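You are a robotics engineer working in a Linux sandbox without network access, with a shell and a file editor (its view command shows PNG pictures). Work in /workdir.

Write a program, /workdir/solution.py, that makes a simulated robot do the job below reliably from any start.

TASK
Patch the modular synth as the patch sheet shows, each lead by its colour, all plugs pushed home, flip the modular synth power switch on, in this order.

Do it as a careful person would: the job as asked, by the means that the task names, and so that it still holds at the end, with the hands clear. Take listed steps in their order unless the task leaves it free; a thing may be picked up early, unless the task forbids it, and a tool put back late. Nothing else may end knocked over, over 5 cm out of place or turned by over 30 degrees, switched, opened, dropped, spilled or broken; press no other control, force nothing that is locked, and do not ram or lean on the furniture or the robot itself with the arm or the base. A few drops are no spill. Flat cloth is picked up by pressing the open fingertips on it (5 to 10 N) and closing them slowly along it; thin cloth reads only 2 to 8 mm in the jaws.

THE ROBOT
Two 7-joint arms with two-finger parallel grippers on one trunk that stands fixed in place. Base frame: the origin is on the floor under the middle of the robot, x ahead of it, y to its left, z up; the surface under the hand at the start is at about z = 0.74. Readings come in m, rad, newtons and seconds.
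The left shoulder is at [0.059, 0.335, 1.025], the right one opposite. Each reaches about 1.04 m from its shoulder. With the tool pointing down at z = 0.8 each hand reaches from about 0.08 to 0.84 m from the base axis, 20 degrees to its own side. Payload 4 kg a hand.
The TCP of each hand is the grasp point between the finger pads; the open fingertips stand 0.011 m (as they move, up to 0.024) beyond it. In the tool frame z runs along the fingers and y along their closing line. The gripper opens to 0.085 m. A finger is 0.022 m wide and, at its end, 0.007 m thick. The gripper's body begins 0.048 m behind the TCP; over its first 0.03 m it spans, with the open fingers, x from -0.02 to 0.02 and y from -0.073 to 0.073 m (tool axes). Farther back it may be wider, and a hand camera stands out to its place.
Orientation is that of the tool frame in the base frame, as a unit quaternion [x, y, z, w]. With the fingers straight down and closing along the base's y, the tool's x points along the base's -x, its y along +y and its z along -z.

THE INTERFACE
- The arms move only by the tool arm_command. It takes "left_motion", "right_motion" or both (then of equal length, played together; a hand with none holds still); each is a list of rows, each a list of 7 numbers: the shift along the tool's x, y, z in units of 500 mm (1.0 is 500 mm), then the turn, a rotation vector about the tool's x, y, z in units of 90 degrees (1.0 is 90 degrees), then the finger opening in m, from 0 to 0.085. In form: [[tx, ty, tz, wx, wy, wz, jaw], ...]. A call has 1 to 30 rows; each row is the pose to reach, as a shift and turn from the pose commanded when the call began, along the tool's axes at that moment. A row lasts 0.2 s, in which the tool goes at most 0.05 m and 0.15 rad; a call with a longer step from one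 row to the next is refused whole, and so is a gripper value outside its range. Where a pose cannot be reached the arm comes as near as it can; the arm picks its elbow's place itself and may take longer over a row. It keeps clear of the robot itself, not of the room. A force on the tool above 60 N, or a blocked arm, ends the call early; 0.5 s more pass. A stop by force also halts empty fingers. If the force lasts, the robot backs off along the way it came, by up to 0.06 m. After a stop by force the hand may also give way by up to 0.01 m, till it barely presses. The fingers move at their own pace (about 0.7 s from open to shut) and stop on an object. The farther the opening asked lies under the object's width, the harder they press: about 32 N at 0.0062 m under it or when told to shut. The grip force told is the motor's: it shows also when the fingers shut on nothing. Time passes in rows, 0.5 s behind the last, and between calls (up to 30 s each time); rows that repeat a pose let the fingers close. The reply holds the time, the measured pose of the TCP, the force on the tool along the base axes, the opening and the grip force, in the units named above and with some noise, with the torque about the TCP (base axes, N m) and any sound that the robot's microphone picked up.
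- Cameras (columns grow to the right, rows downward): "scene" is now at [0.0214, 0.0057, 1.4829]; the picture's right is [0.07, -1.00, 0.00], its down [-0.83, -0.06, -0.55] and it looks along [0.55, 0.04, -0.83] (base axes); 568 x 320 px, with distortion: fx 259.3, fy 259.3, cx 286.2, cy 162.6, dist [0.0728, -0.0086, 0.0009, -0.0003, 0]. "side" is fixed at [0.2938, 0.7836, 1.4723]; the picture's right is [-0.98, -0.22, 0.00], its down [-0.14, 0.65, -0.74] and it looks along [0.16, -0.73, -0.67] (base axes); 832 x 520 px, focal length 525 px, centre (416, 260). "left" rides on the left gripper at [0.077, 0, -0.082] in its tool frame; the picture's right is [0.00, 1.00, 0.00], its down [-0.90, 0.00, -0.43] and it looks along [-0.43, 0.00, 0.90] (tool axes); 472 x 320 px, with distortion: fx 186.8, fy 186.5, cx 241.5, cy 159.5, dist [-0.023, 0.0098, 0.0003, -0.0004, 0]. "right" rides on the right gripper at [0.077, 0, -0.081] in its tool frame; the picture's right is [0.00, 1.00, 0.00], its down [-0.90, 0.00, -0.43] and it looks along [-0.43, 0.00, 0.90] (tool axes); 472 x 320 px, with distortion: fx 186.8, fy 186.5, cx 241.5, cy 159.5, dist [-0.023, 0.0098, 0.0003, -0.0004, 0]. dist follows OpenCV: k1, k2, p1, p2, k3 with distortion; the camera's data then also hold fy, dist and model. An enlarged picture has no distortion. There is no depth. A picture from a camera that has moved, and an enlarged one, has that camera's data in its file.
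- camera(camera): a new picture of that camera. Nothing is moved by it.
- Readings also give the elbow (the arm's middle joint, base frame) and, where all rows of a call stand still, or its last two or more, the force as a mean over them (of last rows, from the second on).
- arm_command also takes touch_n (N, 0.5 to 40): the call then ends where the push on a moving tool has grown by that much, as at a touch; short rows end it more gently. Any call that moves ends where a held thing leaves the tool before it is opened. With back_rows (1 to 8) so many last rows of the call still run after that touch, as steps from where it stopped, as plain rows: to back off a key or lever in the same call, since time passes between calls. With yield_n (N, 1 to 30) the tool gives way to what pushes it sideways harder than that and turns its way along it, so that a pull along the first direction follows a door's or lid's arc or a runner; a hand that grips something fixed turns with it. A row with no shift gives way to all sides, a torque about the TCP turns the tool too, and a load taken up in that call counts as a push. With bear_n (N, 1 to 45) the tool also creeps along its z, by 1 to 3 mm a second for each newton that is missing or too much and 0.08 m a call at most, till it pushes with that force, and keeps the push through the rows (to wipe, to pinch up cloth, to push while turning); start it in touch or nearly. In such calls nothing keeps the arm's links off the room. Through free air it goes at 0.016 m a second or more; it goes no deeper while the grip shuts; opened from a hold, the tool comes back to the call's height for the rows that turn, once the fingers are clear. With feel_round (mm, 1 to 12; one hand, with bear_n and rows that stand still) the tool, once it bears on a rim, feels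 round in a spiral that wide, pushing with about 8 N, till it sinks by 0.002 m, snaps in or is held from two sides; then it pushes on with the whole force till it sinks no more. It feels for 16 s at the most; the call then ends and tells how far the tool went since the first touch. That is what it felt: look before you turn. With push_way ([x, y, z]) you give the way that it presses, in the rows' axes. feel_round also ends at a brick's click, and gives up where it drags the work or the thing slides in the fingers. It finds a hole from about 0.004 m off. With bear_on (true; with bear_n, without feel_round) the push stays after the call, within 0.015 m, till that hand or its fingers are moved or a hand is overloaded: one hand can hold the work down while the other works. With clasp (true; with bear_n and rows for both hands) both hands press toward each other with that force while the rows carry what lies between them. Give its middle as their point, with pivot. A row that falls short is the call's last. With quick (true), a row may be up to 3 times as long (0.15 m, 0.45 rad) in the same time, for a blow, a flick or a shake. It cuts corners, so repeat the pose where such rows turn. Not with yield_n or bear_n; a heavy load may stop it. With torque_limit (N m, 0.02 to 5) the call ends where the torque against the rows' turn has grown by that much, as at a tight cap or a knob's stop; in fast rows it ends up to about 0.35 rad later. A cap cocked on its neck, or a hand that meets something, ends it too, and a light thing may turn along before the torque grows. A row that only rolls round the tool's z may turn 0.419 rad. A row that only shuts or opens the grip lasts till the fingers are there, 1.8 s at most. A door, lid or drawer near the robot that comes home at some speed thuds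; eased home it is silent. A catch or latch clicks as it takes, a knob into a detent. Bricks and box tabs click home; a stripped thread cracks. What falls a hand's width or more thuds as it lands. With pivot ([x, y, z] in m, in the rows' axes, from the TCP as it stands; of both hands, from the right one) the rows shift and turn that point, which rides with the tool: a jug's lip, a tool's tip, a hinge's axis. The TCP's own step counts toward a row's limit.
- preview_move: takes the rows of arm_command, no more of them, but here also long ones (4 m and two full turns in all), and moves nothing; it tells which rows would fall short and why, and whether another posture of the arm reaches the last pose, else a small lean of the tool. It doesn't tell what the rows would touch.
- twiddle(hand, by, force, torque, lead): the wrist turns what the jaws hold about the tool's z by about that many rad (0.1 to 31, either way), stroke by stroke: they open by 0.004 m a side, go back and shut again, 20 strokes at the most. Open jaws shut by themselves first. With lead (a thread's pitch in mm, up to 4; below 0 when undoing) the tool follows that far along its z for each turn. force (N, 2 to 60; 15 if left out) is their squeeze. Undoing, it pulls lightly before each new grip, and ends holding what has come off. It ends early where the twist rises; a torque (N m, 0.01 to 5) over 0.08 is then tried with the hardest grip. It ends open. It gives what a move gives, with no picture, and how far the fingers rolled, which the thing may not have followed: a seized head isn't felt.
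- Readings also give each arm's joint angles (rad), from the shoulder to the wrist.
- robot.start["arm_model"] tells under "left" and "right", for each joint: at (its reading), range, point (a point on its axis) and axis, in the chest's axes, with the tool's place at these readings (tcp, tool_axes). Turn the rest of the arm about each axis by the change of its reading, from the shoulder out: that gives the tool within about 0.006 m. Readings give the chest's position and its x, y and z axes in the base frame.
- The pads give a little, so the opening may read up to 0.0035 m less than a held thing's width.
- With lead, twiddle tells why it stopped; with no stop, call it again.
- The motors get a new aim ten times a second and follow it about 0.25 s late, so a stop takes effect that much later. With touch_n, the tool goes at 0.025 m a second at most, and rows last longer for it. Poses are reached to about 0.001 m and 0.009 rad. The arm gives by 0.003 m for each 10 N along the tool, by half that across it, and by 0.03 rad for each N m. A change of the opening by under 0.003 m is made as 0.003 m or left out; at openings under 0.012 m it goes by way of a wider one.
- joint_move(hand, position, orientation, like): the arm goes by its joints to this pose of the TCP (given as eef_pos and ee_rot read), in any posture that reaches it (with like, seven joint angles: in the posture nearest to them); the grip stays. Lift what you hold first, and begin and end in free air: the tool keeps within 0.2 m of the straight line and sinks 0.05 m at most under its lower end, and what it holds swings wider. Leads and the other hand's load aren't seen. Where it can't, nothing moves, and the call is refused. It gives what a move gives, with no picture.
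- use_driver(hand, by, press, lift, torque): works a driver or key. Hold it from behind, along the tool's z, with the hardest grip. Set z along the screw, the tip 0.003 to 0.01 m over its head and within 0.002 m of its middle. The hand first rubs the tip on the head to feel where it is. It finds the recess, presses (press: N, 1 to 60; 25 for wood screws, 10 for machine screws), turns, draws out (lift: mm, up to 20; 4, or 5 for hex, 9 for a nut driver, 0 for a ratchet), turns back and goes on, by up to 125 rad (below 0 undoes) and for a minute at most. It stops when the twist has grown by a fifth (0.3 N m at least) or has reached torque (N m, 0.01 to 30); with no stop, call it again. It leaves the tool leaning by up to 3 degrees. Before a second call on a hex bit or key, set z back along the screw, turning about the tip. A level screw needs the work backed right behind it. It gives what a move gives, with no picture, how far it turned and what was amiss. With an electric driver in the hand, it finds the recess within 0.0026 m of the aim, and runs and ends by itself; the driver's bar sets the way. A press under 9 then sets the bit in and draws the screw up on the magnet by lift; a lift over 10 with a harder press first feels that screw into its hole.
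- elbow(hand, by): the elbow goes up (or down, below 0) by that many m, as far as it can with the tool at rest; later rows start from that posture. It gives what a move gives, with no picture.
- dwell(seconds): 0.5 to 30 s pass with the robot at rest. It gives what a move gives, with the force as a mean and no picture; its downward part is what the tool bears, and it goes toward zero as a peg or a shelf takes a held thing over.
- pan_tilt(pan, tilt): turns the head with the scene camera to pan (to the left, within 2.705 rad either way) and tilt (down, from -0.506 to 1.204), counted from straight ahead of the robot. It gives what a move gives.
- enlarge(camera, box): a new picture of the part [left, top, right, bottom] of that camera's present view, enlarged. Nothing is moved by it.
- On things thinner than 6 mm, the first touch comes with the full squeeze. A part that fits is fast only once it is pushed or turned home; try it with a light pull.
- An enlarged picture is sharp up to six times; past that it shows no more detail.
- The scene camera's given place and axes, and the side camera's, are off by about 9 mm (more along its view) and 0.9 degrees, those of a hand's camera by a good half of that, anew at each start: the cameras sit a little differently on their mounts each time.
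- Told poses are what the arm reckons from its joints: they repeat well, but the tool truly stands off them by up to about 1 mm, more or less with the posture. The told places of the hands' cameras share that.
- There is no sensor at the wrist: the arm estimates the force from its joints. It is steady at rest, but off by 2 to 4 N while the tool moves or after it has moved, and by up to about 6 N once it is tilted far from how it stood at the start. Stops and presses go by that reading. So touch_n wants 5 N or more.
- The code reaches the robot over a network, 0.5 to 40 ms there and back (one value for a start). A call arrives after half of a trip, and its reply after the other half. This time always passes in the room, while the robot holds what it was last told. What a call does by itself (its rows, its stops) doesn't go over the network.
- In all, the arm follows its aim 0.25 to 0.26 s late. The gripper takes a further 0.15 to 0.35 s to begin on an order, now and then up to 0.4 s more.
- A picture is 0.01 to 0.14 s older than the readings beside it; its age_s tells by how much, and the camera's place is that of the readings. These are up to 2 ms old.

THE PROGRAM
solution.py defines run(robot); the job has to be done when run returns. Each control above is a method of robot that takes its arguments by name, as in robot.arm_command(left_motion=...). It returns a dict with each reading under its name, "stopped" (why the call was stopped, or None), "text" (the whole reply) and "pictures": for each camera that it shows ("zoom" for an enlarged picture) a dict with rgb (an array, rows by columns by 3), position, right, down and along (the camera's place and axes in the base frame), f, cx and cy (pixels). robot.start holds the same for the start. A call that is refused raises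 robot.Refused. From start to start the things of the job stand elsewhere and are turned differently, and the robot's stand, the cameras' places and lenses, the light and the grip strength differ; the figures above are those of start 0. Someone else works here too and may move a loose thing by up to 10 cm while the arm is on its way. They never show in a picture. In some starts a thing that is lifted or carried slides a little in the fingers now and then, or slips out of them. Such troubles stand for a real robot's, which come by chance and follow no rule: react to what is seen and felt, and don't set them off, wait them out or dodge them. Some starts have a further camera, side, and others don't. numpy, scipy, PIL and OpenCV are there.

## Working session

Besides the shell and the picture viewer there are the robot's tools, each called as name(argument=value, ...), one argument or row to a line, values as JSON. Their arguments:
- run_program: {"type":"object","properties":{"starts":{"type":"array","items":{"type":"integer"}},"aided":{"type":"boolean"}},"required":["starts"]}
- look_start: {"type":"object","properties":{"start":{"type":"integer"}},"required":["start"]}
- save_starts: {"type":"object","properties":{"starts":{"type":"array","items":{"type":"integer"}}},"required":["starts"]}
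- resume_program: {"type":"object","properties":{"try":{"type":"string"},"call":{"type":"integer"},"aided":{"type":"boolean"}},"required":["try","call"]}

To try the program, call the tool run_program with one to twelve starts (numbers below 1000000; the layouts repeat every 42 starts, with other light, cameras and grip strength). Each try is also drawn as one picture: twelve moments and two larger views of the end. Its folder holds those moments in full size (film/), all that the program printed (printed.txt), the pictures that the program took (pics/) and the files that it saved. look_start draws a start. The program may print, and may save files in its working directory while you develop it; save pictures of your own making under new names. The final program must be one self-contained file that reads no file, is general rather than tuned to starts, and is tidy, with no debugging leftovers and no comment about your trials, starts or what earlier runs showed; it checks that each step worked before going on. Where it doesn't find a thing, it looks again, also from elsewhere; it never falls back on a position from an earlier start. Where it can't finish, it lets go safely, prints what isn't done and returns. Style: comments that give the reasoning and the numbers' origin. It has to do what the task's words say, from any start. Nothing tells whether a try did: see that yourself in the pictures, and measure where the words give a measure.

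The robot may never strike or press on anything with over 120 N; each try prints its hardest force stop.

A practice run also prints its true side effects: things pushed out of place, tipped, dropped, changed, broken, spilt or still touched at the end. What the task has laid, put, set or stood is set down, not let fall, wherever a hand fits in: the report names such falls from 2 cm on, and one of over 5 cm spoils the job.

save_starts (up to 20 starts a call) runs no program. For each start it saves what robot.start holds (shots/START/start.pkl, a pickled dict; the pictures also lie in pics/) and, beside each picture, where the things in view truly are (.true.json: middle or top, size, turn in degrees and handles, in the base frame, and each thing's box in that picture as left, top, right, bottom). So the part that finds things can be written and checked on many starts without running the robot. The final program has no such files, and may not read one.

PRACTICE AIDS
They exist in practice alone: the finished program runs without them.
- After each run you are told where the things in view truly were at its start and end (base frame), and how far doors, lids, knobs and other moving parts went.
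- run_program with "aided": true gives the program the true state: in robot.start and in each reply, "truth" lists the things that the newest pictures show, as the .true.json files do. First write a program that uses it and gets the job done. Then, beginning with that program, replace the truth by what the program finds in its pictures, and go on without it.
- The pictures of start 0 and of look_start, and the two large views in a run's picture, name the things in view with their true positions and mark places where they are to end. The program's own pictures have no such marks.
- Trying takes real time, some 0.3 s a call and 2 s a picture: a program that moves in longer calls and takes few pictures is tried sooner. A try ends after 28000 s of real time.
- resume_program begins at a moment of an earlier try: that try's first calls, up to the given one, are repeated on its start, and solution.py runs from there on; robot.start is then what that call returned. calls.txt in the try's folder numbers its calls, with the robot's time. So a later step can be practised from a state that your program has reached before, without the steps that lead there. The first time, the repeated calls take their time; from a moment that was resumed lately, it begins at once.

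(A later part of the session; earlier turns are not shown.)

```bash
cd /workdir && cat src/30_room.py src/40_hand.py
```

```text
# ---------------------------------------------------------------- obstacles and routes

class Panel:
    """Where the synth's front panel lies."""

    def __init__(self, origin, yaw):
        self.origin, self.yaw = np.array(origin), yaw
        self.axes = np.array([level(yaw - np.pi / 2), level(yaw), UP])

    def place(self, uvw):
        return self.origin + np.asarray(uvw) @ self.axes

    def local(self, points):
        return (points - self.origin) @ self.axes.T

    def jack(self, jack):
        column, row = jack
        return self.place([(column - 2) * PITCH, ROWS[row], 0.001])


def box_distance(points, low, high):
    out = np.maximum(np.asarray(low) - points, points - np.asarray(high))
    return norm(np.maximum(out, 0)) + np.minimum(out.max(-1), 0)


def post_distance(points, foot, height, radius):
    rel = points - foot
    rel[..., 2] -= np.clip(rel[..., 2], 0, height - radius)
    return norm(rel) - radius


def fingertip(gap):
    """How far the fingertips stand beyond the TCP: they swing on 57.5 mm links, from 11 mm (open) to 24 mm."""
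    return np.sqrt(0.0575 ** 2 - (gap / 2 - 0.0057) ** 2) - 0.033


FINGER_BALLS = 10


def hand_balls(gap):
    """The hand's outline as balls (x, y, z, radius) in tool axes; the first FINGER_BALLS are the fingers."""
    h, tip = gap / 2, fingertip(gap)
    paired = [(x, h + 0.007, tip - back, 0.007) for x in (-0.004, 0.004) for back in (0.007, 0.019)]
    paired += [(0, h + 0.006, tip - 0.033, 0.012), (0, h + 0.022, tip - 0.049, 0.013),
               (0, 0.038 + 0.58 * h, -0.045 - 0.4 * h, 0.012), (0, 0.053 + 0.15 * h, -0.066 - 0.5 * h, 0.013),
               (0, 0.012 + h / 2, -0.045, 0.02), (0, 0.025, -0.08, 0.024), (0.06, 0.026, -0.152, 0.025)]
    single = [(0, 0, -z, 0.041) for z in (0.125, 0.165, 0.21, 0.26)]
    single += [(-0.043, 0, -0.097, 0.022), (0.083, 0, -0.099, 0.021), (0.055, 0, -0.113, 0.012), (0.06, 0, -0.152, 0.025)]
    return np.array([(x, side * y, z, r) for x, y, z, r in paired for side in (1, -1)] + single)


def hand_outline(p, rot, gap):
    balls = hand_balls(gap)
    return p[:, None] + balls[:, :3] @ rot.transpose(0, 2, 1), balls[:, 3]


def arm_outline(chain, q, gap):
    """Middles and radii of balls round hand, forearm and upper arm, for each row of q."""
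    p, rot, joints, _ = chain.forward(q)
    middles, radii = hand_outline(p, rot, gap)
    share = np.linspace(0, 1, 7)[:-1, None]
    links = [joints[:, a, None] * (1 - share) + joints[:, b, None] * share for a, b in ((5, 3), (3, 1))]
    return np.concatenate([middles, *links], 1), np.r_[radii, np.full(12, 0.058)]


class Room:
    """What the arms must keep off."""

    def __init__(self):
        self.panel = None
        self.sheet = None       # (middle of the lower edge, axes: along it, up its face, out of its face)
        self.plugged = {}       # jack -> colour
        self.dangling = None    # the tip of a plug that hangs from a hand

    @property
    def table(self):
        return TABLE_Z if self.panel is None else self.panel.origin[2] - PANEL_HEIGHT

    def clearance(self, middles, radii, loops=False, skip=None):
        """Least room round each set of balls. Fingers may come down to the table. With loops, the air
        that leads arch or hang through counts too; skip is what is meant to be touched: a jack's plug or the sheet."""
        room = middles[..., 2] - self.table
        room[:, :FINGER_BALLS] += 0.02
        room = np.minimum(room, post_distance(middles, (0, 0, TABLE_Z), 0.85, 0.07))    # the head's mast
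        for side in (-1, 1):                                                            # the arms' pedestals
            room[:, :-9] = np.minimum(room[:, :-9], post_distance(middles[:, :-9], (0.06, 0.33 * side, TABLE_Z), 0.35, 0.065))
        if self.panel is not None:
            local = self.panel.local(middles)
            room = np.min([room, *(box_distance(local, *box) for box in CASE)], 0)
            posts = [((c - 2) * PITCH, KNOB_V, KNOB_HEIGHT + 0.004, KNOB_RADIUS) for c in range(6)]
            posts += [((c - 2) * PITCH, ROWS[r], 0.042, 0.006) for c, r in self.plugged if (c, r) != skip]
            posts += [(ROCKER[0], ROCKER[1] + v, 0.017, 0.011) for v in (-0.009, 0.009)]
            for u, v, height, radius in posts:
                room = np.minimum(room, post_distance(local, (u, v, 0), height, radius))
            if loops and self.plugged:
                room = np.minimum(room, box_distance(local, (-0.15, -0.08, 0), (0.21, 0.12, 0.16)))
        if loops and self.dangling is not None:
            room = np.minimum(room, post_distance(middles, self.dangling, 0.3, 0.012))
        if self.sheet is not None:
            local = (middles - self.sheet[0]) @ self.sheet[1].T
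            room = np.minimum(room, box_distance(local, (-SHEET[0] / 2, 0, -0.2), (SHEET[0] / 2, SHEET[1], 0)) - 0.012 * (skip != "sheet"))
        return (room - radii).min(-1)


def apart(middles, radii, other_middles, other_radii):
    """Least distance from each set of balls to one other set."""
    gaps = cdist(middles.reshape(-1, 3), other_middles) - other_radii
    return (gaps.min(1).reshape(len(middles), len(radii)) - radii).min(-1)


def strain(chain, q):
    """What speaks against a posture: joints near their ends, a low elbow, a straight wrist or shoulder."""
    elbow = chain.forward(q)[2][:, 3, 2]
    return (6 * np.maximum(0, 0.3 - chain.margin(q)) + 5 * np.maximum(0, 1.22 - elbow)
            + 3 * np.maximum(0, 0.45 - q[:, 3]) + 2 * np.maximum(0, 0.25 - abs(q[:, 5])) + 2 * np.maximum(0, 0.2 - abs(q[:, 1])))


def steps_through(poses):
    """The poses with others put in, 6 cm or 0.3 rad apart at most, and where the given ones stand in that list."""
    steps, marks = [poses[0]], [0]
    for a, b in zip(poses, poses[1:]):
        n = int(max(norm(b.p - a.p) / 0.06, norm(turn_of(a.R.T @ b.R)) / 0.3)) + 1
        steps += [between(a, b, k / n) for k in range(1, n + 1)]
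        marks.append(len(steps) - 1)
    return steps, marks


def thread(chain, steps, free, first, first_cost=None):
    """Cheapest run of postures through the steps that begins with one of first (dynamic programming).
    free(q, k) tells which postures are clear at step k. Gives (cost, postures), or None."""
    cost = np.zeros(len(first)) if first_cost is None else first_cost
    layers, links = [first], []
    for k, pose in enumerate(steps[1:], 1):
        before, q = layers[-1], chain.postures(pose)
        if not len(q) or not len(before):
            return None
        q = q[free(q, k)]
        travel = norm(q[None] - before[:, None])
        i, j = np.nonzero(travel < 1.8)
        if not len(i):
            return None
        # Two postures follow one another only if the tool stays on its way half way between them.
        half = between(steps[k - 1], pose, 0.5)
        p, rot = chain.forward((before[i] + q[j]) / 2)[:2]
        keep = (norm(p - half.p) < 0.012) & ((rot * half.R).sum((1, 2)) > 2.99)
        total = np.full(travel.shape, np.inf)
        total[i[keep], j[keep]] = (cost[:, None] + 0.3 * travel + 0.3 * travel ** 2)[i[keep], j[keep]]
        alive = np.isfinite(total.min(0))
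        if not alive.any():
            return None
        layers.append(q[alive])
        links.append(total.argmin(0)[alive])
        cost = total.min(0)[alive] + strain(chain, q[alive]) * (1.0 if k == len(steps) - 1 else 0.15)
    if not len(cost):
        return None
    index = [int(cost.argmin())]
    for link in links[::-1]:
        index.append(link[index[-1]])
    return cost.min(), np.array([layer[i] for layer, i in zip(layers, index[::-1])])


# ---------------------------------------------------------------- one hand

class Hand:
    """Moves one arm. Long moves go by joints, in postures planned here; short ones go straight."""

    def __init__(self, job, name):
        self.job, self.name, self.side = job, name, 1 if name == "left" else -1
        start = job.reading
        self.chain = Chain(start["arm_model"][name], np.array(start["chest position"]), np.array(start["chest axes"]))
        self.aim = self.pose
        self.jaw = min(self.gap, 0.085)
        self.other = None
        self.held = None        # the plug between the fingers, in tool axes

    def read(self, what):
        return self.job.reading[f"{self.name}_{what}"]

    @property
    def pose(self):
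        return Pose(np.array(self.read("eef_pos")), Rotation.from_quat(self.read("ee_rot")).as_matrix())

    @property
    def q(self):
        return np.array(self.read("joint angles"))

    @property
    def gap(self):
        return self.read("finger_gap")

    @property
    def force(self):
        return np.array(self.read("ft_force"))

    def outline(self):
        middles, radii = arm_outline(self.chain, self.q[None], self.gap)
        return middles[0], radii

    def room_round(self, q, loops=False, alone=False, skip=None):
        """Least room round the arm in each posture; the other arm counts as 12 mm stouter than it is."""
        middles, radii = arm_outline(self.chain, q, max(self.gap, JAW_NARROW))
        room = self.job.room.clearance(middles, radii, loops, skip)
        return room if alone else np.minimum(room, apart(middles, radii, *self.other.outline()) - 0.012)

    # -- straight moves

    def rows(self, pose, step, jaw):
        shift, turn = self.aim.R.T @ (pose.p - self.aim.p), turn_of(self.aim.R.T @ pose.R)
        n = min(26, int(max(norm(shift) / step, norm(turn) / 0.12)) + 1)
        return [[*(shift * k / n / 0.5).tolist(), *(turn * k / n / (np.pi / 2)).tolist(), float(jaw)] for k in range(1, n + 1)]

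    def slide(self, pose, step=0.03, jaw=None, rest=0, **options):
        """Straight to the pose, then so many rows at rest. Tells whether it got there unstopped."""
        self.jaw = self.jaw if jaw is None else jaw
        rows = self.rows(pose, step, self.jaw)
        reply = self.job.call("arm_command", **{f"{self.name}_motion": rows + rows[-1:] * rest}, **options)
        short = bool(reply["stopped"]) or "out of reach" in reply["text"]
        self.aim = self.pose if short or "bear_n" in options else pose
        if self.jaw == 0:
            self.check_hold()
        return not short

    def nudge(self, by, **options):
        return self.slide(shifted(self.aim, by), **options)

    def correct(self, goal):
        """From the measured pose to the goal: what the arm stands off its aim stays the same over a short way."""
        self.slide(Pose(goal.p + self.aim.p - self.pose.p, goal.R @ self.pose.R.T @ self.aim.R), step=0.01)

    def grip(self, jaw):
        self.slide(self.aim, jaw=jaw, rest=2)

    def drive(self, way, travel, force, sound):
        """Push or pull along way till the sound is heard, within that travel and force; then take the load off.
        Under load the arm gives by some 0.7 mm and 1.2 mrad a newton, enough to cock a pin in its jack,
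        so each step of 3 mm also sets the measured pose back on its line. Tells whether the sound came."""
        start, unloaded, before = self.pose, self.force, self.job.heard[sound]
        for _ in range(25):
            off = start.p - self.pose.p
            self.slide(Pose(self.aim.p + off + (0.003 - off @ way) * way, start.R @ self.pose.R.T @ self.aim.R), 0.0015, rest=2)
            log("push", (self.pose.p - start.p) @ way * 1e3, self.force, self.job.heard[sound] - before)
            if self.job.heard[sound] > before or (self.pose.p - start.p) @ way > travel or (unloaded - self.force) @ way > force:
                break
        self.slide(self.pose)
        return self.job.heard[sound] > before

    # -- moves by joints

    def swing(self, q):
        """To the posture q, all joints together; in pieces, since the robot refuses wide swings."""
        begin = self.q
        pieces = int(abs(q - begin).max() / 1.3) + 1
        for k in range(1, pieces + 1):
            self.joint_step(begin + (q - begin) * k / pieces)

    def joint_step(self, q, halvings=2):
        p, rot = (a[0] for a in self.chain.forward(q[None])[:2])
        try:
            reply = self.job.call("joint_move", hand=self.name, position=p.tolist(),
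                                  orientation=Rotation.from_matrix(rot).as_quat().tolist(), like=q.tolist())
        except Trouble:
            if not halvings:
                raise
            self.joint_step((self.q + q) / 2, halvings - 1)
            return self.joint_step(q, halvings - 1)
        self.aim = self.pose if reply["stopped"] else Pose(p, rot)
        if reply["stopped"] and norm(self.pose.p - p) > 0.01:
            raise Trouble(f"the {self.name} arm was stopped ({reply['stopped']})")

    def way_to(self, goal):
        """Postures that lead the empty hand to the posture goal, over the things on the table; None if there are none."""
        begin, table = self.q, self.job.room.table

        def spare(q):
            """Room to spare: to solid things, to the leads' loops, and to the bench, which holds things that
            are not modelled, so that the arm had better stay high and near the work."""
            middles = arm_outline(self.chain, q, self.gap)[0]
            bench = np.minimum(middles[..., 2] - table - 0.17, np.minimum(0.9 - abs(middles[..., 1]), middles[..., 0] + 0.25))
            return np.c_[self.room_round(q) - 0.02, self.room_round(q, loops=True) - 0.01, bench.min(1)]

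        ends = np.array([begin, goal])
        places, short = self.chain.forward(ends)[0], np.minimum(spare(ends), 0) - 0.004

        def clear(a, b):
            # Where an end of the way is short of room, so may be the postures near it.
            q = np.linspace(a, b, int(abs(b - a).max() / 0.06) + 2)
            away = norm(self.chain.forward(q)[0][:, None] - places)[..., None]
            return (spare(q) > np.minimum((short + [0.08, 0.2, 0.2] * away).min(1), 0)).all()

        if clear(begin, goal):
            return [goal]
        # Else grow ways from both ends through ever wider scattered postures, till one posture joins both.
        trees = [[begin]], [[goal]]
        for spread in np.linspace(0.1, 1.0, 500):
            via = begin + self.job.random.random() * (goal - begin) + self.job.random.normal(0, spread, 7)
            if self.chain.margin(via) < JOINT_MARGIN or not clear(via, via):
                continue
            links = []
            for tree in trees:
                nearest = [tree[0]] + sorted(tree[1:], key=lambda way: norm(way[-1] - via))[:2]
                links.append(next((way for way in nearest if clear(way[-1], via)), None))
                tree += [links[-1] + [via]] if links[-1] else []
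            if all(links):
                return links[0][1:] + [via] + links[1][::-1]
        return None

    def plan(self, poses, from_here=False, alone_from=99, skip=None):
        """Postures for a run of poses, begun in the present posture or else in any: (cost, postures) or None.
        From the pose numbered alone_from on, the other arm is taken to have made way."""
        steps, marks = steps_through([self.pose] * from_here + poses)
        shared = marks[alone_from] if alone_from < len(marks) else len(steps)

        def free(q, k):
            return self.room_round(q, alone=k >= shared, skip=skip) > 0.002

        if from_here:
            return thread(self.chain, steps, free, self.q[None])
        first = self.chain.postures(steps[0])
        if not len(first):
            return None
        first = first[free(first, 0)]
        return thread(self.chain, steps, free, first, 0.25 * abs(first - self.q).max(-1) + strain(self.chain, first))

    def best_plan(self, options, enough=3, **how):
        """Of options (cost, poses, ...), cheapest first, the best of the first few that can be done,
        as (cost, postures, option); None if none can."""
        plans = []
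        for option in self.job.ranked(options)[:60]:
            planned = self.plan(option[1], **how)
            if planned:
                plans.append((option[0] + planned[0], planned[1], option))
            if len(plans) == enough:
                break
        return min(plans, key=lambda plan: plan[0], default=None)

    def fly(self, posture):
        """Empty-handed to the posture."""
        way = self.way_to(posture)
        if not way:
            raise Trouble(f"the {self.name} hand has no clear way")
        for q in way:
            self.swing(q)

    def fly_to(self, poses):
        """Empty-handed to the first of these poses that can be reached."""
        planned = self.best_plan([(k, [pose]) for k, pose in enumerate(poses)], enough=1)
        if not planned:
            raise Trouble(f"the {self.name} hand cannot get there")
        self.fly(planned[1][0])

    def trace(self, postures):
        """Along planned postures (the first is the present one), leaving out those that lie on the way anyhow."""
        p, rot = self.chain.forward(postures)[:2]

        def direct(i, j):
            way_p, way_rot = self.chain.forward(np.linspace(postures[i], postures[j], j - i + 1))[:2]
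            return (abs(postures[j] - postures[i]).max() < 1.0 and norm(way_p - p[i:j + 1]).max() < 0.012
                    and (way_rot * rot[i:j + 1]).sum((1, 2)).min() > 2.98)

        i = 0
        while i < len(postures) - 1:
            i = max([i + 1] + [j for j in range(i + 2, len(postures)) if direct(i, j)])
            self.joint_step(postures[i])
            self.check_hold()
            self.other.check_hold()

    def check_hold(self):
        if self.held is not None and self.gap < EMPTY:
            self.held = None
            raise Trouble(f"the plug slipped from the {self.name} hand")
```

```bash
cd /workdir && cat src/50_view.py src/55_sheet.py
```

```text
# ---------------------------------------------------------------- pictures

class View:
    """A picture with its camera. mount is the error of that camera's told pose (shift and turn, own axes),
    white the colour that it gives to the white face plates."""

    def __init__(self, picture, camera, mount, white=(200, 200, 200)):
        self.rgb, self.camera, self.white = np.ascontiguousarray(picture["rgb"]), camera, np.array(white, np.float32)
        self.hidden = np.zeros(self.rgb.shape[:2], np.float32)
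        self.told = Pose(np.array(picture["position"], float),
                         orthonormal(np.array([picture["right"], picture["down"], picture["along"]]).T))
        self.f = np.array([picture["f"], picture.get("fy", picture["f"])])
        self.middle = np.array([picture["cx"], picture["cy"]]) - 0.5     # array indices count pixel middles
        self.dist = np.array(picture.get("dist", np.zeros(5)), float)
        self.size = np.array(self.rgb.shape[1::-1])
        self.remount(mount)

    def remount(self, mount):
        self.p, self.R = self.told.p + self.told.R @ mount[:3], self.told.R @ rotation(mount[3:])

    def depth(self, points):
        return (points - self.p) @ self.R[:, 2]

    def project(self, points):
        local = (np.asarray(points) - self.p) @ self.R
        x, y = np.moveaxis(np.clip(local[..., :2] / np.maximum(local[..., 2:], 1e-6), -2, 2), -1, 0)
        k1, k2, p1, p2, k3 = self.dist
        r = x * x + y * y
        g = 1 + r * (k1 + r * (k2 + r * k3))
        return self.middle + self.f * np.stack([x * g + 2 * p1 * x * y + p2 * (r + 2 * x * x),
                                                y * g + p1 * (r + 2 * y * y) + 2 * p2 * x * y], -1)

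    def ray(self, pixels):
        pixels = np.asarray(pixels, float)
        flat = ((pixels - self.middle) / self.f).reshape(-1, 1, 2)
        flat = cv2.undistortPoints(flat, np.eye(3), self.dist).reshape(pixels.shape)
        return unit(np.concatenate([flat, np.ones_like(flat[..., :1])], -1) @ self.R.T)

    def on_level(self, pixels, z):
        rays = self.ray(pixels)
        return self.p + rays * (z - self.p[2]) / rays[..., 2:]

    def shows(self, points, border=0):
        pixels = self.project(points)
        return ((pixels >= border) & (pixels <= self.size - 1 - border)).all(-1) & (self.depth(points) > 0.02)

    def sample(self, points, image=None):
        """The image's values at a 2-d array of points in the room; 0 outside the picture."""
        return lookup(self.rgb if image is None else image, self.project(points))

    def tints(self, rgb):
        """Red against green and yellow against blue, as logarithms: free of brightness and colour cast."""
        r, g, b = np.moveaxis(np.log((rgb + np.float32(5)) / (self.white + 5)), -1, 0)
        return np.stack([(r - g) / 2 ** 0.5, (r + g - 2 * b) / 6 ** 0.5], -1)

    def hide(self, corners):
        """Mark what lies behind the solid with these corners as unknown."""
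        cv2.fillConvexPoly(self.hidden, cv2.convexHull(np.round(self.project(corners)).astype(np.int32)), 1)

    @cached_property
    def smooth(self):
        return cv2.GaussianBlur(self.rgb.astype(np.float32), (0, 0), 0.7)

    @cached_property
    def masks(self):
        """For each colour, from 0 to 1 at each pixel: is it nearer to that than to any other, to the backdrops and to grey?"""
        tints = self.tints(self.smooth)
        off = np.array([tint_distance(tints, tint) for tint in (*COLOURS.values(), *BACKDROPS.values())] + [norm(tints)])
        nearest, next_nearest = np.partition(off, 1, axis=0)[:2]
        leads = np.where(off > nearest, nearest, next_nearest) - off
        return dict(zip(COLOURS, (np.clip(0.5 + leads / 0.25, 0, 1) * np.clip(3 - off / 0.15, 0, 1)).astype(np.float32)))

    def likeness(self, colour):
        """The mask, and at 0.7 what may be that colour in the shade: upright faces get less of the warm lamp
        than the panel does, so that pink passes for purple and orange for wood. In the dark all tints fade."""
        rgb, tint = cv2.GaussianBlur(self.smooth, (0, 0), 0.7), np.array(COLOURS[colour])
        bright = rgb.mean(-1)
        spread = 0.06 ** 2 * np.eye(2) + 0.2 ** 2 * np.outer(WARMER, WARMER) + 0.15 ** 2 * np.outer(tint, tint)
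        off = self.tints(rgb) * (1 + 4 / (bright[..., None] + 3)) - (tint - 0.1 * WARMER)
        off = np.sqrt((off @ np.linalg.inv(spread) * off).sum(-1))
        shaded = np.clip(2.2 - 0.7 * off, 0, 1) * np.clip((0.7 - bright / self.white.mean()) / 0.15, 0, 1)
        return np.maximum(self.masks[colour], 0.7 * shaded).astype(np.float32)

    @cached_property
    def shades(self):
        """Logarithms of the colours, with brightness counting for a third: facets and shadows differ mostly in that."""
        logs = np.log(self.rgb + np.float32(12))
        return logs - 0.65 * logs.mean(-1, keepdims=True)

    def grain(self, blur):
        """The edges at that blur (pixels): their normals as vectors of the doubled angle, of length 1 where they are plain."""
        smooth = cv2.GaussianBlur(self.shades, (0, 0), blur)
        down, right = np.gradient(smooth * 2.5 * blur, axis=(0, 1))     # so scaled, a step reads as its height
        doubled = np.stack([(right * right - down * down).sum(-1), (2 * right * down).sum(-1)], -1)
        return (doubled / (norm(doubled)[..., None] + 0.15 ** 2)).astype(np.float32)

    def scale(self, point):
        """Pixels a metre."""
        return self.f[0] / max(self.depth(point), 0.05)


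def tint_distance(tints, tint):
    """Distance from a colour, which gloss may wash out and shade may deepen by a quarter."""
    tint = np.array(tint, np.float32)
    return norm(tints - np.clip(tints @ tint / (tint @ tint), 0.85, 1.25)[..., None] * tint)


def lookup(image, pixels, outside=0):
    pixels = pixels.astype(np.float32)
    return np.concatenate([cv2.remap(image, part[..., 0], part[..., 1], cv2.INTER_LINEAR, borderValue=outside)
                           for part in np.array_split(pixels, len(pixels) // 30000 + 1)])     # OpenCV's limit on rows


def falling_edges(image, pixels, normals, reach):
    """Along each normal, within reach pixels, the place where the image falls most steeply, and that slope."""
    offsets = np.arange(-reach - 1, reach + 1.01, 0.25)
    tangents = normals[:, ::-1] * [1, -1]
    lines = pixels[:, None] + offsets[:, None] * normals[:, None]
    profile = np.mean([lookup(image, lines + k * tangents[:, None], np.nan) for k in (-1, 0, 1)], 0)
    slope = -4 * ndimage.gaussian_filter1d(profile, 3, axis=1, order=1, mode="nearest")
    row, best = np.arange(len(slope)), np.nan_to_num(slope[:, 3:-3]).argmax(1) + 3
    a, b, c = slope[row, best - 1], slope[row, best], slope[row, best + 1]
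    found = offsets[best] + 0.125 * np.clip((a - c) / np.minimum(a - 2 * b + c, -1e-9), -1, 1)
    return pixels + np.nan_to_num(found)[:, None] * normals, np.where((b >= a) & (b >= c), b, 0)


def softened(misses, slack):
    """Misses for a least-squares fit in which those far beyond slack (false edges) hardly count."""
    return np.sign(misses) * slack * np.sqrt(np.log1p((misses / slack) ** 2))


def image_normals(view, points, tangents, outwards):
    pixels = view.project(points)
    along = unit(view.project(points + 0.001 * tangents) - pixels)
    normals = along[:, ::-1] * [1, -1]
    return pixels, normals * np.sign(((view.project(points + 0.001 * outwards) - pixels) * normals).sum(1))[:, None]


# ---------------------------------------------------------------- the panel

def find_panel(view, near=None):
    """Rough place of the panel, from its stripes of three white and three dark plates; None if not in view.
    With near, only places within 50 mm and 8 degrees of that panel count."""
    step = 0.004
    grid = np.arange(-190, 190) * step
    bright = np.log(view.rgb.min(2) + np.float32(12))
    best, found = 0.55, None        # the white plates are over twice as bright as the dark ones
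    for yaw in near.yaw + np.radians(np.arange(-8, 9, 2)) if near else np.radians(np.arange(-45, 46, 2.5)):
        trial = Panel((0.55, 0, TABLE_Z + PANEL_HEIGHT), yaw)
        points = trial.place(np.stack(np.broadcast_arrays(grid, grid[90:-90, None], 0), -1))
        patch = cv2.blur(view.sample(points, bright), (11, 12))
        at = {(c, j): np.roll(patch, (-j, -round((c - 2) * PITCH / step)), (0, 1)) for c in range(6) for j in (-28, -14, 0, 14, 28)}
        score = sum(np.min([at[c, j] for c in (0, 2, 4)], 0) - np.max([at[c, j] for c in (1, 3, 5)], 0) for j in (-14, 0, 14)) / 3
        score += 0.05 * sum(at[c, j] - at[c, 2 * j] for c in (0, 2, 4) for j in (-14, 14))
        for u in (-2 * PITCH, 3 * PITCH):
            score[~view.shows(points + u * trial.axes[0], 4)] = 0
        if near:
            score[norm(points - near.origin) > 0.05] = 0
        if score.max() > best:
            best, found = score.max(), Panel(points[np.unravel_index(score.argmax(), score.shape)], yaw)
    return found


def plate_rims():
    """Points on the rims of the white plates and the way out of the plate there, in panel axes."""
    rims = [((c * PITCH + s * PLATE[0], t * PLATE[1], 0), (s, 0, 0))
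            for c in (-2, 0, 2) for s in (-1, 1) for t in np.linspace(-0.88, 0.88, 23)]
    rims += [((c * PITCH + t * PLATE[0], s * PLATE[1], 0), (0, s, 0))
             for c in (-2, 0, 2) for s in (-1, 1) for t in np.linspace(-0.75, 0.75, 9)]
    return np.array(rims).transpose(1, 0, 2)


def seen_rims(view, panel, reach):
    """The plates' rims as the view shows them, sought within reach (m): their points, pixels and normals."""
    local, outwards = plate_rims()
    keep = view.shows(panel.place(local), 3)
    local, outwards = local[keep], outwards[keep] @ panel.axes
    if not len(local):
        return local, np.zeros((0, 2)), np.zeros((0, 2))
    points = panel.place(local)
    pixels, normals = image_normals(view, points, np.cross(outwards, UP), outwards)
    reach = max(2.0, reach * view.f[0] / np.median(view.depth(points)))
    pixels, slope = falling_edges(view.rgb.min(2).astype(np.float32), pixels, normals, reach)
    keep = slope > max(4, 0.3 * np.percentile(slope, 80))
    return local[keep], pixels[keep], normals[keep]


def fit_panel(views, panel, mounts, reaches, panel_play=0.03, mount_play=0.012, lift_play=0.01):
    """Fit the panel to the rims in the views, and with it the errors of the cameras named in mounts; the plays
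    (m) say how far each may be off. Gives the panel, the mounts and the share of rim points that agree."""
    names = list(mounts)
    first = x = np.concatenate([panel.origin, [panel.yaw], *(mounts[name] for name in names)])
    play = np.r_[panel_play, panel_play, min(lift_play, panel_play), 5 * panel_play, np.tile(mount_play * np.repeat([1, 1.7], 3), len(names))]

    def unpack(x):
        fitted = dict(zip(names, x[4:].reshape(-1, 6)))
        for view in views:
            if view.camera in fitted:
                view.remount(fitted[view.camera])
        return Panel(x[:3], x[3]), fitted

    def rim_misses(x):
        trial = unpack(x)[0]
        return np.concatenate([((view.project(trial.place(local)) - pixels) * normals).sum(1)
                               for view, (local, pixels, normals) in zip(views, seen)])

    for reach in reaches:
        seen = [seen_rims(view, unpack(x)[0], reach) for view in views]
        x = least_squares(lambda x: np.r_[softened(rim_misses(x), max(0.6, reach * 200)), (x - first) / play],
                          x, x_scale=0.001, max_nfev=25).x
    panel, fitted = unpack(x)
    in_view = sum(view.shows(panel.place(plate_rims()[0]), 3).sum() for view in views)
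    return panel, fitted, (abs(rim_misses(x)) < 1).sum() / max(in_view, 40)


# ---------------------------------------------------------------- the patch sheet

def sheet_axes(yaw, lean=SHEET_LEAN):
    """Along the sheet, up its face and out of its face."""
    along, up = level(yaw - np.pi / 2), np.cos(lean) * UP + np.sin(lean) * level(yaw)
    return np.array([along, up, np.cross(along, up)])


def on_sheet(across, up):
    """Sheet coordinates of shares of its width and height."""
    return np.stack(np.broadcast_arrays((np.asarray(across) - 0.5) * SHEET[0], np.asarray(up) * SHEET[1], 0.0), -1)


def sheet_rims(count):
    shares = np.linspace(0.06, 0.94, count)
    rims = [on_sheet(0, shares), on_sheet(1, shares), on_sheet(shares, 0), on_sheet(shares, 1)]
    return np.concatenate(rims), np.repeat([(-1, 0, 0), (1, 0, 0), (0, -1, 0), (0, 1, 0)], count, 0)


def find_sheet(view, room):
    """Rough place of the sheet: a pale oblong of its size that stands on the table and faces the robot."""
    pale = np.log(cv2.dilate(view.rgb.min(2), np.ones((2, 2), np.uint8)) + np.float32(12))
    pale = cv2.GaussianBlur(pale, (0, 0), 1.0)
    local, outwards = sheet_rims(7)
    u, v = np.meshgrid(np.arange(-0.45, 0.55, 0.012), np.arange(0.1, 0.55, 0.012))
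    feet = room.panel.place(np.c_[u.ravel(), v.ravel(), np.full(u.size, SHEET_FOOT - PANEL_HEIGHT)])
    best, found = -np.inf, None
    for yaw in room.panel.yaw + np.radians(np.arange(-32, 33, 4)):
        axes = sheet_axes(yaw)
        inside, outside = (view.sample(feet[:, None] + (local + d * outwards) @ axes, pale) for d in (-0.01, 0.014))
        score = (np.clip(inside - outside, -0.3, 0.5) + 0.3 * inside).mean(1)
        if score.max() > best:
            best, found = score.max(), (feet[score.argmax()], axes)
    return found


def fit_sheet(view, sheet):
    """Fit the sheet's place, yaw and lean to its rims."""
    local, outwards = sheet_rims(20)
    pale = view.rgb.min(2).astype(np.float32)
    first = x = np.r_[sheet[0], np.arctan2(sheet[1][0, 0], -sheet[1][0, 1]), SHEET_LEAN]

    def misses(x):
        rims = ((view.project(x[:3] + local @ sheet_axes(*x[3:])) - pixels) * normals).sum(1)
        return np.r_[softened(rims[slope > 2], max(1.0, reach * 200)), (x - first) / [0.05, 0.05, 0.0005, 0.2, 0.05]]

    for reach in (0.02, 0.008, 0.003):
        axes = sheet_axes(*x[3:])
        points = x[:3] + local @ axes
        pixels, normals = image_normals(view, points, np.cross(outwards @ axes, axes[2]), outwards @ axes)
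        pixels, slope = falling_edges(pale, pixels, normals, max(2.0, reach * view.f[0] / view.depth(x[:3])))
        x = least_squares(misses, x, x_scale=0.001, max_nfev=25).x
    return x[:3], sheet_axes(*x[3:])


def read_sheet(view, sheet):
    """{colour: its two jacks}, from the coloured discs (7 mm in radius) on the drawing's jacks.
    None unless each jack is plainly blank or coloured, and each colour turns up twice."""
    ring = np.array([0.0035 * level(a) for a in np.arange(8) * np.pi / 4] + [np.zeros(3)])
    jacks = [(c, r) for c in range(6) for r in range(3)]
    points = sheet[0] + np.array([on_sheet(SHEET_COLUMNS[c], SHEET_ROWS[r]) + ring for c, r in jacks]) @ sheet[1]
    if not view.shows(points).all():
        return None
    patch = {}
    for jack, tints in zip(jacks, view.tints(view.sample(points))):
        tint = np.median(tints, 0)
        if norm(tint) > 0.2:
            # Print is paler than the leads' plastic, so the hue alone decides.
            colour = max(COLOURS, key=lambda name: unit(COLOURS[name]) @ unit(tint))
            if np.median(norm(tints - tint)) > 0.12 or unit(COLOURS[colour]) @ unit(tint) < 0.95:
                return None
            patch.setdefault(colour, []).append(jack)
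    return patch if patch and all(len(pair) == 2 for pair in patch.values()) else None
```

```bash
cd /workdir && cat src/60_plug.py src/70_eyes.py src/72_survey.py
```

```text
# ---------------------------------------------------------------- plugs

class Plug(namedtuple("Plug", "foot axis")):
    """A plug's foot and the way its pin points."""

    def at(self, along):
        return self.foot + along * self.axis

    def to_room(self, pose):
        return Plug(pose.p + pose.R @ self.foot, pose.R @ self.axis)

    def to_tool(self, pose):
        return Plug((self.foot - pose.p) @ pose.R, self.axis @ pose.R)

    def surroundings(self, margin):
        return lattice(self.at(-BODY / 2), (margin,) * 3, margin)


# Spots round a plug as (along, aside, weight), in mm: its colour fills the body and runs on into the cable,
# but lies neither beside the body nor round the pin.
PLUG_SPOTS = np.array([(t, s, 1 / 12) for t in (-3, -11, -19, -27) for s in (-3.3, 0, 3.3)]
                      + [(t, s, -1 / 16) for t in (-3, -11, -19, -27) for s in (-9, 9)]
                      + [(t, s, -0.07) for t in (5, 11) for s in (-3.5, 0, 3.5)]
                      + [(-34, 0, 0.1), (-40, 0, 0.1), (-41, -6.5, -0.05), (-41, 6.5, -0.05)])
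# Points of its outline as (along, aside, over), in m: the body's sides, the cable's sleeve, and the foot's rim,
# which bulges "over" the axis where the plug is seen aslant. The pin's sides come last.
PLUG_RIMS = np.array([(t, side * r, over) for t, r, over in
                      [(t, PLUG_RADIUS, 0) for t in np.linspace(-0.002, 0.003 - BODY, 11)]
                      + [(-BODY - t, 0.0038 - 0.16 * t, 0) for t in (0.002, 0.0045, 0.007, 0.01)]
                      + [(0, s, np.sqrt(0.005 ** 2 - s * s)) for s in (0.0024, 0.0029, 0.0034, 0.0039)]
                      + [(t, PIN_RADIUS, 0) for t in (0.0035, 0.006, 0.0085, 0.011)] for side in (-1, 1)])
ON_PIN = PLUG_RIMS[:, 0] > 0


def plug_rims(view, plug, rims=PLUG_RIMS[~ON_PIN]):
    """Points on the outline of a plug (or of many) as this camera sees it, and the way out of the outline there."""
    foot, axis = plug.foot[..., None, :], plug.axis[..., None, :]
    aside = unit(np.cross(axis, foot - view.p))
    over = np.cross(axis, aside) * np.sign((axis * (foot - view.p)).sum(-1, keepdims=True))
    along, across, bulge = rims.T[..., None]
    return foot + along * axis + across * aside + bulge * over, np.where(bulge > 0, axis, np.sign(across) * aside)


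class Clues:
    """What one view tells of plugs of one colour near a point. Strict about the colour where other leads' plugs
    could be taken for them; lenient where the place alone rules those out."""

    def __init__(self, view, colour, near, strict):
        self.view, self.scale = view, view.scale(near)
        self.likeness = view.masks[colour] if strict else view.likeness(colour)
        # A facet (4.6 mm) that mirrors a lamp loses its colour: fill such gaps in.
        size = min(int(0.0055 * self.scale), 60) | 1
        self.filled = cv2.morphologyEx(self.likeness, cv2.MORPH_CLOSE, cv2.getStructuringElement(cv2.MORPH_ELLIPSE, (size, size)))
        self.filled[view.hidden > 0] = 0.4
        self.grain = view.grain(max(0.7, 0.0006 * self.scale))

    def hits(self, middles):
        return self.view.sample(middles[:, None], cv2.GaussianBlur(self.filled, (0, 0), 0.002 * self.scale))[:, 0]

    def colour_scores(self, plugs):
        """How well each plug matches the colours: above 1 for a clear one."""
        view, pixels = self.view, self.view.project(plugs.foot)
        # Over a plug's length the lens is as good as linear.
        along, aside = ((view.project(plugs.foot + 0.01 * way) - pixels)[:, None] / 10
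                        for way in (-plugs.axis, unit(np.cross(plugs.axis, plugs.foot - view.p))))
        return lookup(self.filled, pixels[:, None] - PLUG_SPOTS[:, :1] * along + PLUG_SPOTS[:, 1:2] * aside) @ PLUG_SPOTS[:, 2]

    def outline_scores(self, plugs):
        """How much of each plug's outline lies on an edge of the right direction, with the plug's colour inside
        the body and not inside the pin: over 0.4 for a clear one. What is hidden counts a little."""
        points, outwards = plug_rims(self.view, plugs, PLUG_RIMS)
        pixels, inside = self.view.project(points), self.view.project(points - 0.0015 * outwards)
        x, y = np.moveaxis(unit(pixels - inside), -1, 0)
        edge = np.maximum((lookup(self.grain, pixels) * np.stack([x * x - y * y, 2 * x * y], -1)).sum(-1), 0)
        colour, hidden = np.minimum(lookup(self.filled, inside) / 0.7, 1), lookup(self.view.hidden, pixels)
        return ((1 - hidden) * edge * np.where(ON_PIN, 1 - colour, colour) + 0.3 * hidden).mean(-1)

    def rims(self, plug, reach):
        """The plug's outline as the view shows it, sought within reach (m): pixels, normals, and which are plain.
        Of the edges near a point the one counts that is strong, near, and has the plug's colour inside it."""
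        view = self.view
        points, outwards = plug_rims(view, plug)
        pixels, normals = image_normals(view, points, np.cross(outwards, unit(points - view.p)), outwards)
        reach, blur = max(1.5, reach * self.scale), max(0.7, 0.00025 * self.scale)
        offsets = np.arange(-reach - 3 * blur, reach + 3 * blur, 0.25)
        lines = pixels[:, None] + offsets[:, None] * normals[:, None]
        sideways = normals[:, None, ::-1] * [1, -1] * np.where(PLUG_RIMS[~ON_PIN, 2] > 0, 0.0002, 0.0006)[:, None, None] * self.scale
        profile = np.mean([lookup(view.shades, lines + k * sideways) for k in range(-2, 3)], 0)
        step = 10 * blur * norm(ndimage.gaussian_filter1d(profile, 4 * blur, axis=1, order=1, mode="nearest"))
        inside, outside = (lookup(self.likeness, lines + side * 3 * blur * normals[:, None]) for side in (-1, 1))
        peaks = (step >= np.roll(step, 1, 1)) & (step >= np.roll(step, -1, 1)) & (abs(offsets) <= reach)
        merit = peaks * np.sqrt(step) * (0.15 + inside) * (1.3 - outside) * (1 - 0.4 * (offsets / reach) ** 2)
        best = np.arange(len(pixels)), merit.argmax(1)
        plain = (merit[best] > 0) & (step[best] > 0.07) & (inside[best] > 0.15) & (lookup(view.hidden, lines, 1)[best] == 0)
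        return lines[best], normals, plain

    def pin(self, plug):
        """Where the view shows the pin: how far along, and the pixel and normal of its middle line there; None if it is
        not plain. Bare metal may be lighter or darker than its backdrop, so a pair of edges of either sense will do."""
        view = self.view
        aside = unit(np.cross(plug.axis, plug.foot - view.p))
        along, offsets = np.linspace(0.002, PIN - 0.003, 19)[:, None], np.arange(-70, 71) * 0.0001
        strip = np.log(view.sample(plug.at(along[..., None]) + offsets[:, None] * aside, view.rgb.astype(np.float32)) + 15)
        edges = norm(ndimage.gaussian_filter1d(strip, 2.5, axis=1, order=1))
        edges /= edges + 0.02
        trials = np.array(list(itertools.product(np.arange(-8, 9) * 0.0001, np.arange(-40, 41) * 0.0001)))  # at foot, at tip
        lines = trials[:, 0] + (trials[:, 1] - trials[:, 0]) * along / PIN
        sides = [np.take_along_axis(edges, np.round((lines + r) / 0.0001).astype(int) + 70, 1).mean(0) for r in (-PIN_RADIUS, PIN_RADIUS)]
        score, middle = np.sqrt(sides[0] * sides[1]), lines[-4]
        if score.max() <= 1.12 * score[abs(middle - middle[score.argmax()]) > 0.0012].max():
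            return None
        point = plug.at(along[-4]) + middle[score.argmax()] * aside
        return along[-4], *(a[0] for a in image_normals(view, point[None], plug.axis, aside))


def fit_plug(clues, first, known):
    """Fit a plug to its outline in the views; known gives further misses, in units of their tolerance.
    Gives the plug and the number of outline points (of 38) that agree in each view."""
    across = frame(first.axis, np.array([0.3, 0.5, 0.8]))[:, :2]
    # Blur and facets make a plug look up to 0.5 mm slimmer or stouter. So that this is not taken for distance,
    # each view has two unknowns for it: one for the foot's end and one for the cable's.
    rear = np.clip(-PLUG_RIMS[~ON_PIN, 0] / BODY, 0, 1)
    x = np.zeros(5 + 2 * len(clues))
    play = np.where(np.arange(len(x)) < 5, 0.02, 0.0005)

    def unpack(x):
        return Plug(first.foot + x[:3], unit(first.axis + across @ x[3:5] / BODY))

    def off(clue, points, pixels, normals):
        """In units of what an edge is good for: 0.2 mm and half a pixel."""
        return ((clue.view.project(points) - pixels) * normals).sum(-1) / (0.5 + 0.0002 * clue.scale)

    def rim_misses(x):
        each = []
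        for clue, swell, (pixels, normals, plain) in zip(clues, x[5:].reshape(-1, 2), seen):
            points, outwards = plug_rims(clue.view, unpack(x))
            each.append(off(clue, points + np.interp(rear, (0, 1), swell)[:, None] * outwards, pixels, normals)[plain])
        return each

    def misses(x):
        # The pin's line rests on 38 edge points, so it is good for a third of what one of them is.
        pin_misses = np.array([3 * off(clue, unpack(x).at(along), pixel, normal) for clue, along, pixel, normal in pins])
        return np.r_[softened(np.concatenate(rim_misses(x)), slack), softened(pin_misses, 5.0), known(unpack(x)), x / play]

    for reach, slack in ((0.003, 4.0), (0.002, 2.0), (0.0012, 1.0)):
        seen = [clue.rims(unpack(x), reach) for clue in clues]
        pins = [(clue, *pin) for clue in clues if reach < 0.003 and (pin := clue.pin(unpack(x)))]
        x = least_squares(misses, x, x_scale=0.001, max_nfev=12).x
    return unpack(x), [int((abs(miss) < 2).sum()) for miss in rim_misses(x)]


Find = namedtuple("Find", "score plug agree")


def find_plugs(views, colour, middles, axes, known=lambda plug: [], count=1, like=None, strict=False):
    """The best few Finds round these middles and axes, which are sifted by colour, judged by colour and outline,
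    and fitted. Scores are means of the two best views, over 0.5 for a clear plug. Where the pictures leave it open,
    the plug that is most like the given one wins."""
    clues = [Clues(view, colour, middles.mean(0), strict) for view in views]

    def best_two(measure, of):
        return np.sort([measure(clue, of) for clue in clues], axis=0)[-2:].mean(0)

    def apart_from(plugs, plug):
        return np.maximum(norm(plugs.foot - plug.foot), norm(plugs.at(-BODY) - plug.at(-BODY)))

    def judge(plugs):
        scores = 0.3 * best_two(Clues.colour_scores, plugs) + 0.7 * best_two(Clues.outline_scores, plugs)
        return scores - 0.06 * np.tanh(apart_from(plugs, like) / 0.015) if like else scores

    hits = best_two(Clues.hits, middles) if views else np.zeros(0)
    middles = middles[np.argsort(-hits, kind="stable")[:min(200000 // len(axes), (hits > 0.25).sum())]]
    if not len(middles):
        return []
    plugs = Plug((middles[:, None] + axes * BODY / 2).reshape(-1, 3), np.tile(axes, (len(middles), 1)))
    best = np.argsort(-best_two(Clues.colour_scores, plugs))[:8000]
    plugs = Plug(plugs.foot[best], plugs.axis[best])
    scores, finds = judge(plugs), []
    while len(finds) < count and scores.max() > 0.25:
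        # The grid is coarse enough for a near miss to come first, so its rivals are fitted too.
        rivals, first = [], Plug(*(a[scores.argmax()] for a in plugs))
        near = norm(plugs.at(-BODY / 2) - first.at(-BODY / 2)) < 0.025 if count > 1 else True
        left = np.where(near, scores, 0)
        while len(rivals) < 4 and left.max() > scores.max() - 0.08:
            trial = Plug(*(a[left.argmax()] for a in plugs))
            plug, agree = fit_plug(clues, trial, known)
            rivals.append(Find(judge(Plug(plug.foot[None], plug.axis[None]))[0], plug, agree))
            left[np.minimum(apart_from(plugs, trial), apart_from(plugs, plug)) < 0.005] = 0
        finds.append(max(rivals, key=lambda find: find.score))
        scores = np.where(near, 0, scores)
    return finds


def flat_axes(step=10):
    return np.array([level(a) for a in np.radians(np.arange(0, 360, step))])


def lattice(middle, half, step):
    """Points of a regular grid round the middle."""
    spans = [np.arange(-round(h / s), round(h / s) + 1) * s for h, s in np.broadcast(half, step)]
    return middle + np.stack(np.meshgrid(*spans), -1).reshape(-1, 3)


def axes_round(axis, widest):
    """Directions about 12 degrees apart within that many degrees of the axis."""
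    k = np.arange(300) + 0.5
    z, turn = 1 - k / 150, k * np.pi * (3 - 5 ** 0.5)
    ball = np.c_[np.sqrt(1 - z * z) * np.cos(turn), np.sqrt(1 - z * z) * np.sin(turn), z]
    return ball[z > np.cos(np.radians(widest))] @ frame(axis, np.array([0.3, 0.5, 0.8])).T


# ---------------------------------------------------------------- looking

class Eyes:
    """The three cameras that every start has, with what has been learnt of their errors."""

    def __init__(self, job):
        self.job = job
        self.mounts = {name: np.zeros(6) for name in ("scene", "left", "right")}
        self.whites = {name: (200, 200, 200) for name in self.mounts}
        self.lenses = {name: View(job.robot.start["pictures"][name], name, np.zeros(6)) for name in self.mounts}
        self.on_tool = {name: Pose((self.lenses[name].p - hand.pose.p) @ hand.pose.R, hand.pose.R.T @ self.lenses[name].R)
                        for name, hand in job.hands.items()}

    def view(self, picture, camera):
        return View(picture, camera, self.mounts[camera], self.whites[camera])

    def look(self, camera):
        self.lenses[camera] = self.view(self.job.call("camera", camera=camera)["pictures"][camera], camera)
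        return self.lenses[camera]

    def lens(self, camera, pose=None):
        """The camera's geometry (no new picture) with its hand at the pose, or as it stands."""
        lens = copy.copy(self.lenses[camera])
        if camera in self.on_tool:
            pose, seat = pose or self.job.hands[camera].pose, self.on_tool[camera]
            lens.told = Pose(pose.p + pose.R @ seat.p, pose.R @ seat.R)
        lens.remount(self.mounts[camera])
        return lens

    def zoom(self, camera, points):
        """An enlarged picture that takes in the points, at most six times, as no more detail comes beyond that."""
        lens = self.lens(camera)
        pixels = np.clip(lens.project(points), 0, lens.size)
        half = np.clip((np.ptp(pixels, axis=0) / 2 / lens.size).max(), 1 / 12, 0.5) * lens.size
        middle = np.clip((pixels.max(0) + pixels.min(0)) / 2, half, lens.size - half)
        box = np.round(np.r_[middle - half, middle + half]).astype(int).tolist()
        return self.view(self.job.call("enlarge", camera=camera, box=box)["pictures"]["zoom"], camera)

    def zooms(self, points):
        """Enlarged pictures from all cameras that look at the middle of the points."""
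        return [self.zoom(camera, points) for camera in self.mounts if self.lens(camera).shows(points.mean(0), 10)]

    def behind_arm(self, view, point):
        sight = np.linspace(view.p, point, 40)[None]
        return any(apart(sight, np.zeros(40), *hand.outline())[0] < 0 for hand in self.job.hands.values())

    def facing(self, hand, target, axes, distance):
        """The tool's pose, with these axes, from which its camera looks straight at the target."""
        seat = self.on_tool[hand.name]
        return Pose(target - axes @ (seat.p + distance * seat.R[:, 2]), axes)

    def turn_head(self, target):
        towards = target - self.lenses["scene"].p
        self.job.call("pan_tilt", pan=float(np.arctan2(towards[1], towards[0])),
                      tilt=float(np.arctan2(-towards[2], norm(towards[:2]))))
        return self.look("scene")

    def learn_whites(self, views, panel):
        points = panel.place([[(c * PITCH + u, v, 0) for u in (-0.022, 0.022) for v in np.linspace(-0.07, 0.07, 15)]
                              for c in (-2, 0, 2)])
        for camera in {view.camera for view in views}:
            colours = [view.sample(points)[view.shows(points, 2)] for view in views if view.camera == camera]
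            self.whites[camera] = np.median(np.concatenate(colours), 0)


# ---------------------------------------------------------------- the survey

class Survey:
    """Finds the synth and the sheet and keeps track of them, calibrates the cameras and reads the sheet."""

    def __init__(self, job):
        self.job, self.eyes, self.room = job, job.eyes, job.room

    def zoom_on(self, camera, panel):
        return self.eyes.zoom(camera, panel.place(lattice(np.zeros(3), (0.17, 0.1, 0), 0.01)))

    def find_synth(self):
        """Roughly, with the head's camera; if it is not in sight, the head looks round the table."""
        panel = find_panel(self.eyes.look("scene"))
        for y in (0, 0.35, -0.35):
            panel = panel or find_panel(self.eyes.turn_head(np.array([0.55, y, TABLE_Z])))
        if not panel:
            raise Trouble("the synth is not to be seen")
        self.room.panel = panel
        # Aimed a little behind the panel, the head has the leads and the sheet in view too.
        self.room.sheet = find_sheet(self.eyes.turn_head(panel.place([0.05, 0.06, 0])), self.room)

    def calibrate(self):
        """The cameras sit some 6 mm and half a degree off their told places, and a jack forgives under 2 mm.
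        Views of the panel from differently turned hands tell each camera's error from the panel's own place."""
        views = []
        for hand in self.job.hands.values():
            taken = 0
            for u, heading, tilt, distance in ((0.0, -10, -15, 0.26), (-0.08, 45, -5, 0.23), (-0.05, -60, 15, 0.21),
                                               (-0.06, -90, 30, 0.21), (0.0, -35, -10, 0.22), (-0.05, 20, 15, 0.22)):
                axes = attitude(np.radians(heading) * hand.side, np.radians(tilt))
                try:
                    hand.fly_to([self.eyes.facing(hand, self.room.panel.place([u * hand.side, 0, 0]), axes, distance)])
                except Trouble:
                    continue
                views.append(self.eyes.look(hand.name))
                if len(views) == 1:
                    self.room.panel = find_panel(views[0], self.room.panel) or self.room.panel
                taken += 1
                if taken == 4:
                    break
            self.job.park(hand)
            if taken < 2:
                raise Trouble(f"the {hand.name} hand cannot look at the panel")
        hands = {name: np.zeros(6) for name in self.job.hands}
        panel, mounts, agreed = fit_panel(views, self.room.panel, hands, (0.018, 0.012, 0.008, 0.004, 0.002))
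        # The head's camera may be 30 mm off at the panel: begin from where it sees the stripes itself.
        scene = self.zoom_on("scene", self.room.panel)
        offset = panel.origin - (find_panel(self.eyes.lenses["scene"], panel) or panel).origin
        _, head, head_agreed = fit_panel([scene], panel, {"scene": np.r_[offset @ scene.R, 0, 0, 0]}, (0.02, 0.008, 0.004, 0.002), 1e-5)
        log("calibrated", panel.origin, panel.yaw, agreed, head_agreed, {k: v * 1e3 for k, v in {**mounts, **head}.items()})
        if min(agreed, head_agreed) < 0.6:
            raise Trouble("the cameras could not be calibrated")
        self.room.panel = panel
        self.eyes.mounts.update(mounts, **head)
        self.eyes.learn_whites(views + [scene], panel)

    def refit(self, views, panel):
        """Take the panel to be where the views show it, within 10 mm of the given one, if they show it well enough."""
        height = self.room.panel.origin[2]
        panel, _, agreed = fit_panel(views, Panel((*panel.origin[:2], height), panel.yaw), {}, (0.01, 0.005, 0.002), 0.005, lift_play=1e-4)
        log("synth", [v.camera for v in views], (panel.origin - self.room.panel.origin) * 1e3, panel.yaw - self.room.panel.yaw, agreed)
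        if agreed > 0.3:    # leads, fingers and their shadows hide up to half of the rims
            self.room.panel = panel
        return agreed > 0.3

    def follow_synth(self):
        """The synth stands loose: 7 N sideways slide it, and someone may move it."""
        if not self.refit([self.zoom_on("scene", self.room.panel)], self.room.panel):
            for camera in self.eyes.mounts:
                panel = find_panel(self.eyes.look(camera))
                if panel and self.refit([self.zoom_on(camera, panel)], panel):
                    break

    def follow_sheet(self):
        """Its stand is loose too. A place that is further off than someone would move it is a false find."""
        view = self.eyes.look("scene")
        sheet = fit_sheet(view, find_sheet(view, self.room))
        log("sheet", (sheet[0] - self.room.sheet[0]) * 1e3, sheet[1][0] @ self.room.sheet[1][0])
        if 0.015 < norm(sheet[0] - self.room.sheet[0]) < 0.15:
            self.room.sheet = sheet

    def register(self):
        """The hand cameras' errors as the arms now stand, found on the panel itself, so that the arms' own
        errors of about 1 mm drop out."""
        panel = self.room.panel
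        views = [self.eyes.look(name) for name in self.job.hands if self.eyes.lens(name).shows(panel.place(plate_rims()[0])).mean() > 0.3]
        if not views or not self.refit(views, panel):
            raise Trouble("the synth is not where it was")
        mounts = dict(self.eyes.mounts)
        for view in views:
            _, fitted, agreed = fit_panel([view], self.room.panel, {view.camera: mounts[view.camera]}, (0.004, 0.002), 1e-6, 0.002)
            log("registered", view.camera, (fitted[view.camera] - mounts[view.camera]) * 1e3, agreed)
            mounts.update(fitted if agreed > 0.3 else {})
        return mounts

    def read_patch(self):
        """With the head's camera, and failing that with a hand's from near by."""
        for hand in (None, None, *self.job.hands.values()):
            self.room.sheet = find_sheet(self.eyes.look("scene"), self.room)
            foot, axes = self.room.sheet
            if hand:
                tool = attitude(np.arctan2(-axes[2, 1], -axes[2, 0]), np.radians(25))
                hand.fly_to([self.eyes.facing(hand, foot + 0.14 * axes[1], tool, d) for d in (0.36, 0.32, 0.4)])
            view = self.eyes.zoom(hand.name if hand else "scene", foot + on_sheet([-0.08, 1.08], [[-0.08], [1.08]]).reshape(-1, 3) @ axes)
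            sheet = fit_sheet(view, self.room.sheet)
            patch = read_sheet(view, sheet)
            if hand:
                self.job.park(hand)
            if patch:
                self.room.sheet = sheet
                return patch
        raise Trouble("the patch sheet could not be read")

    def lamp_lit(self):
        """Lit, the power lamp (4 mm) outshines the white plates; unlit it has under half their brightness."""
        panel = self.room.panel
        spots = panel.place(lattice(np.array([*LAMP, 0.002]), (0.006, 0.006, 0), 0.0005)).reshape(25, 25, 3)
        views = self.eyes.zooms(spots.reshape(-1, 3))
        shine = [cv2.erode(view.sample(spots)[..., 1], np.ones((5, 5), np.uint8)).max() / min(view.white[1], 235) for view in views]
        log("LAMP", [v.camera for v in views], shine)
        return max(shine, default=0) > 0.9
```

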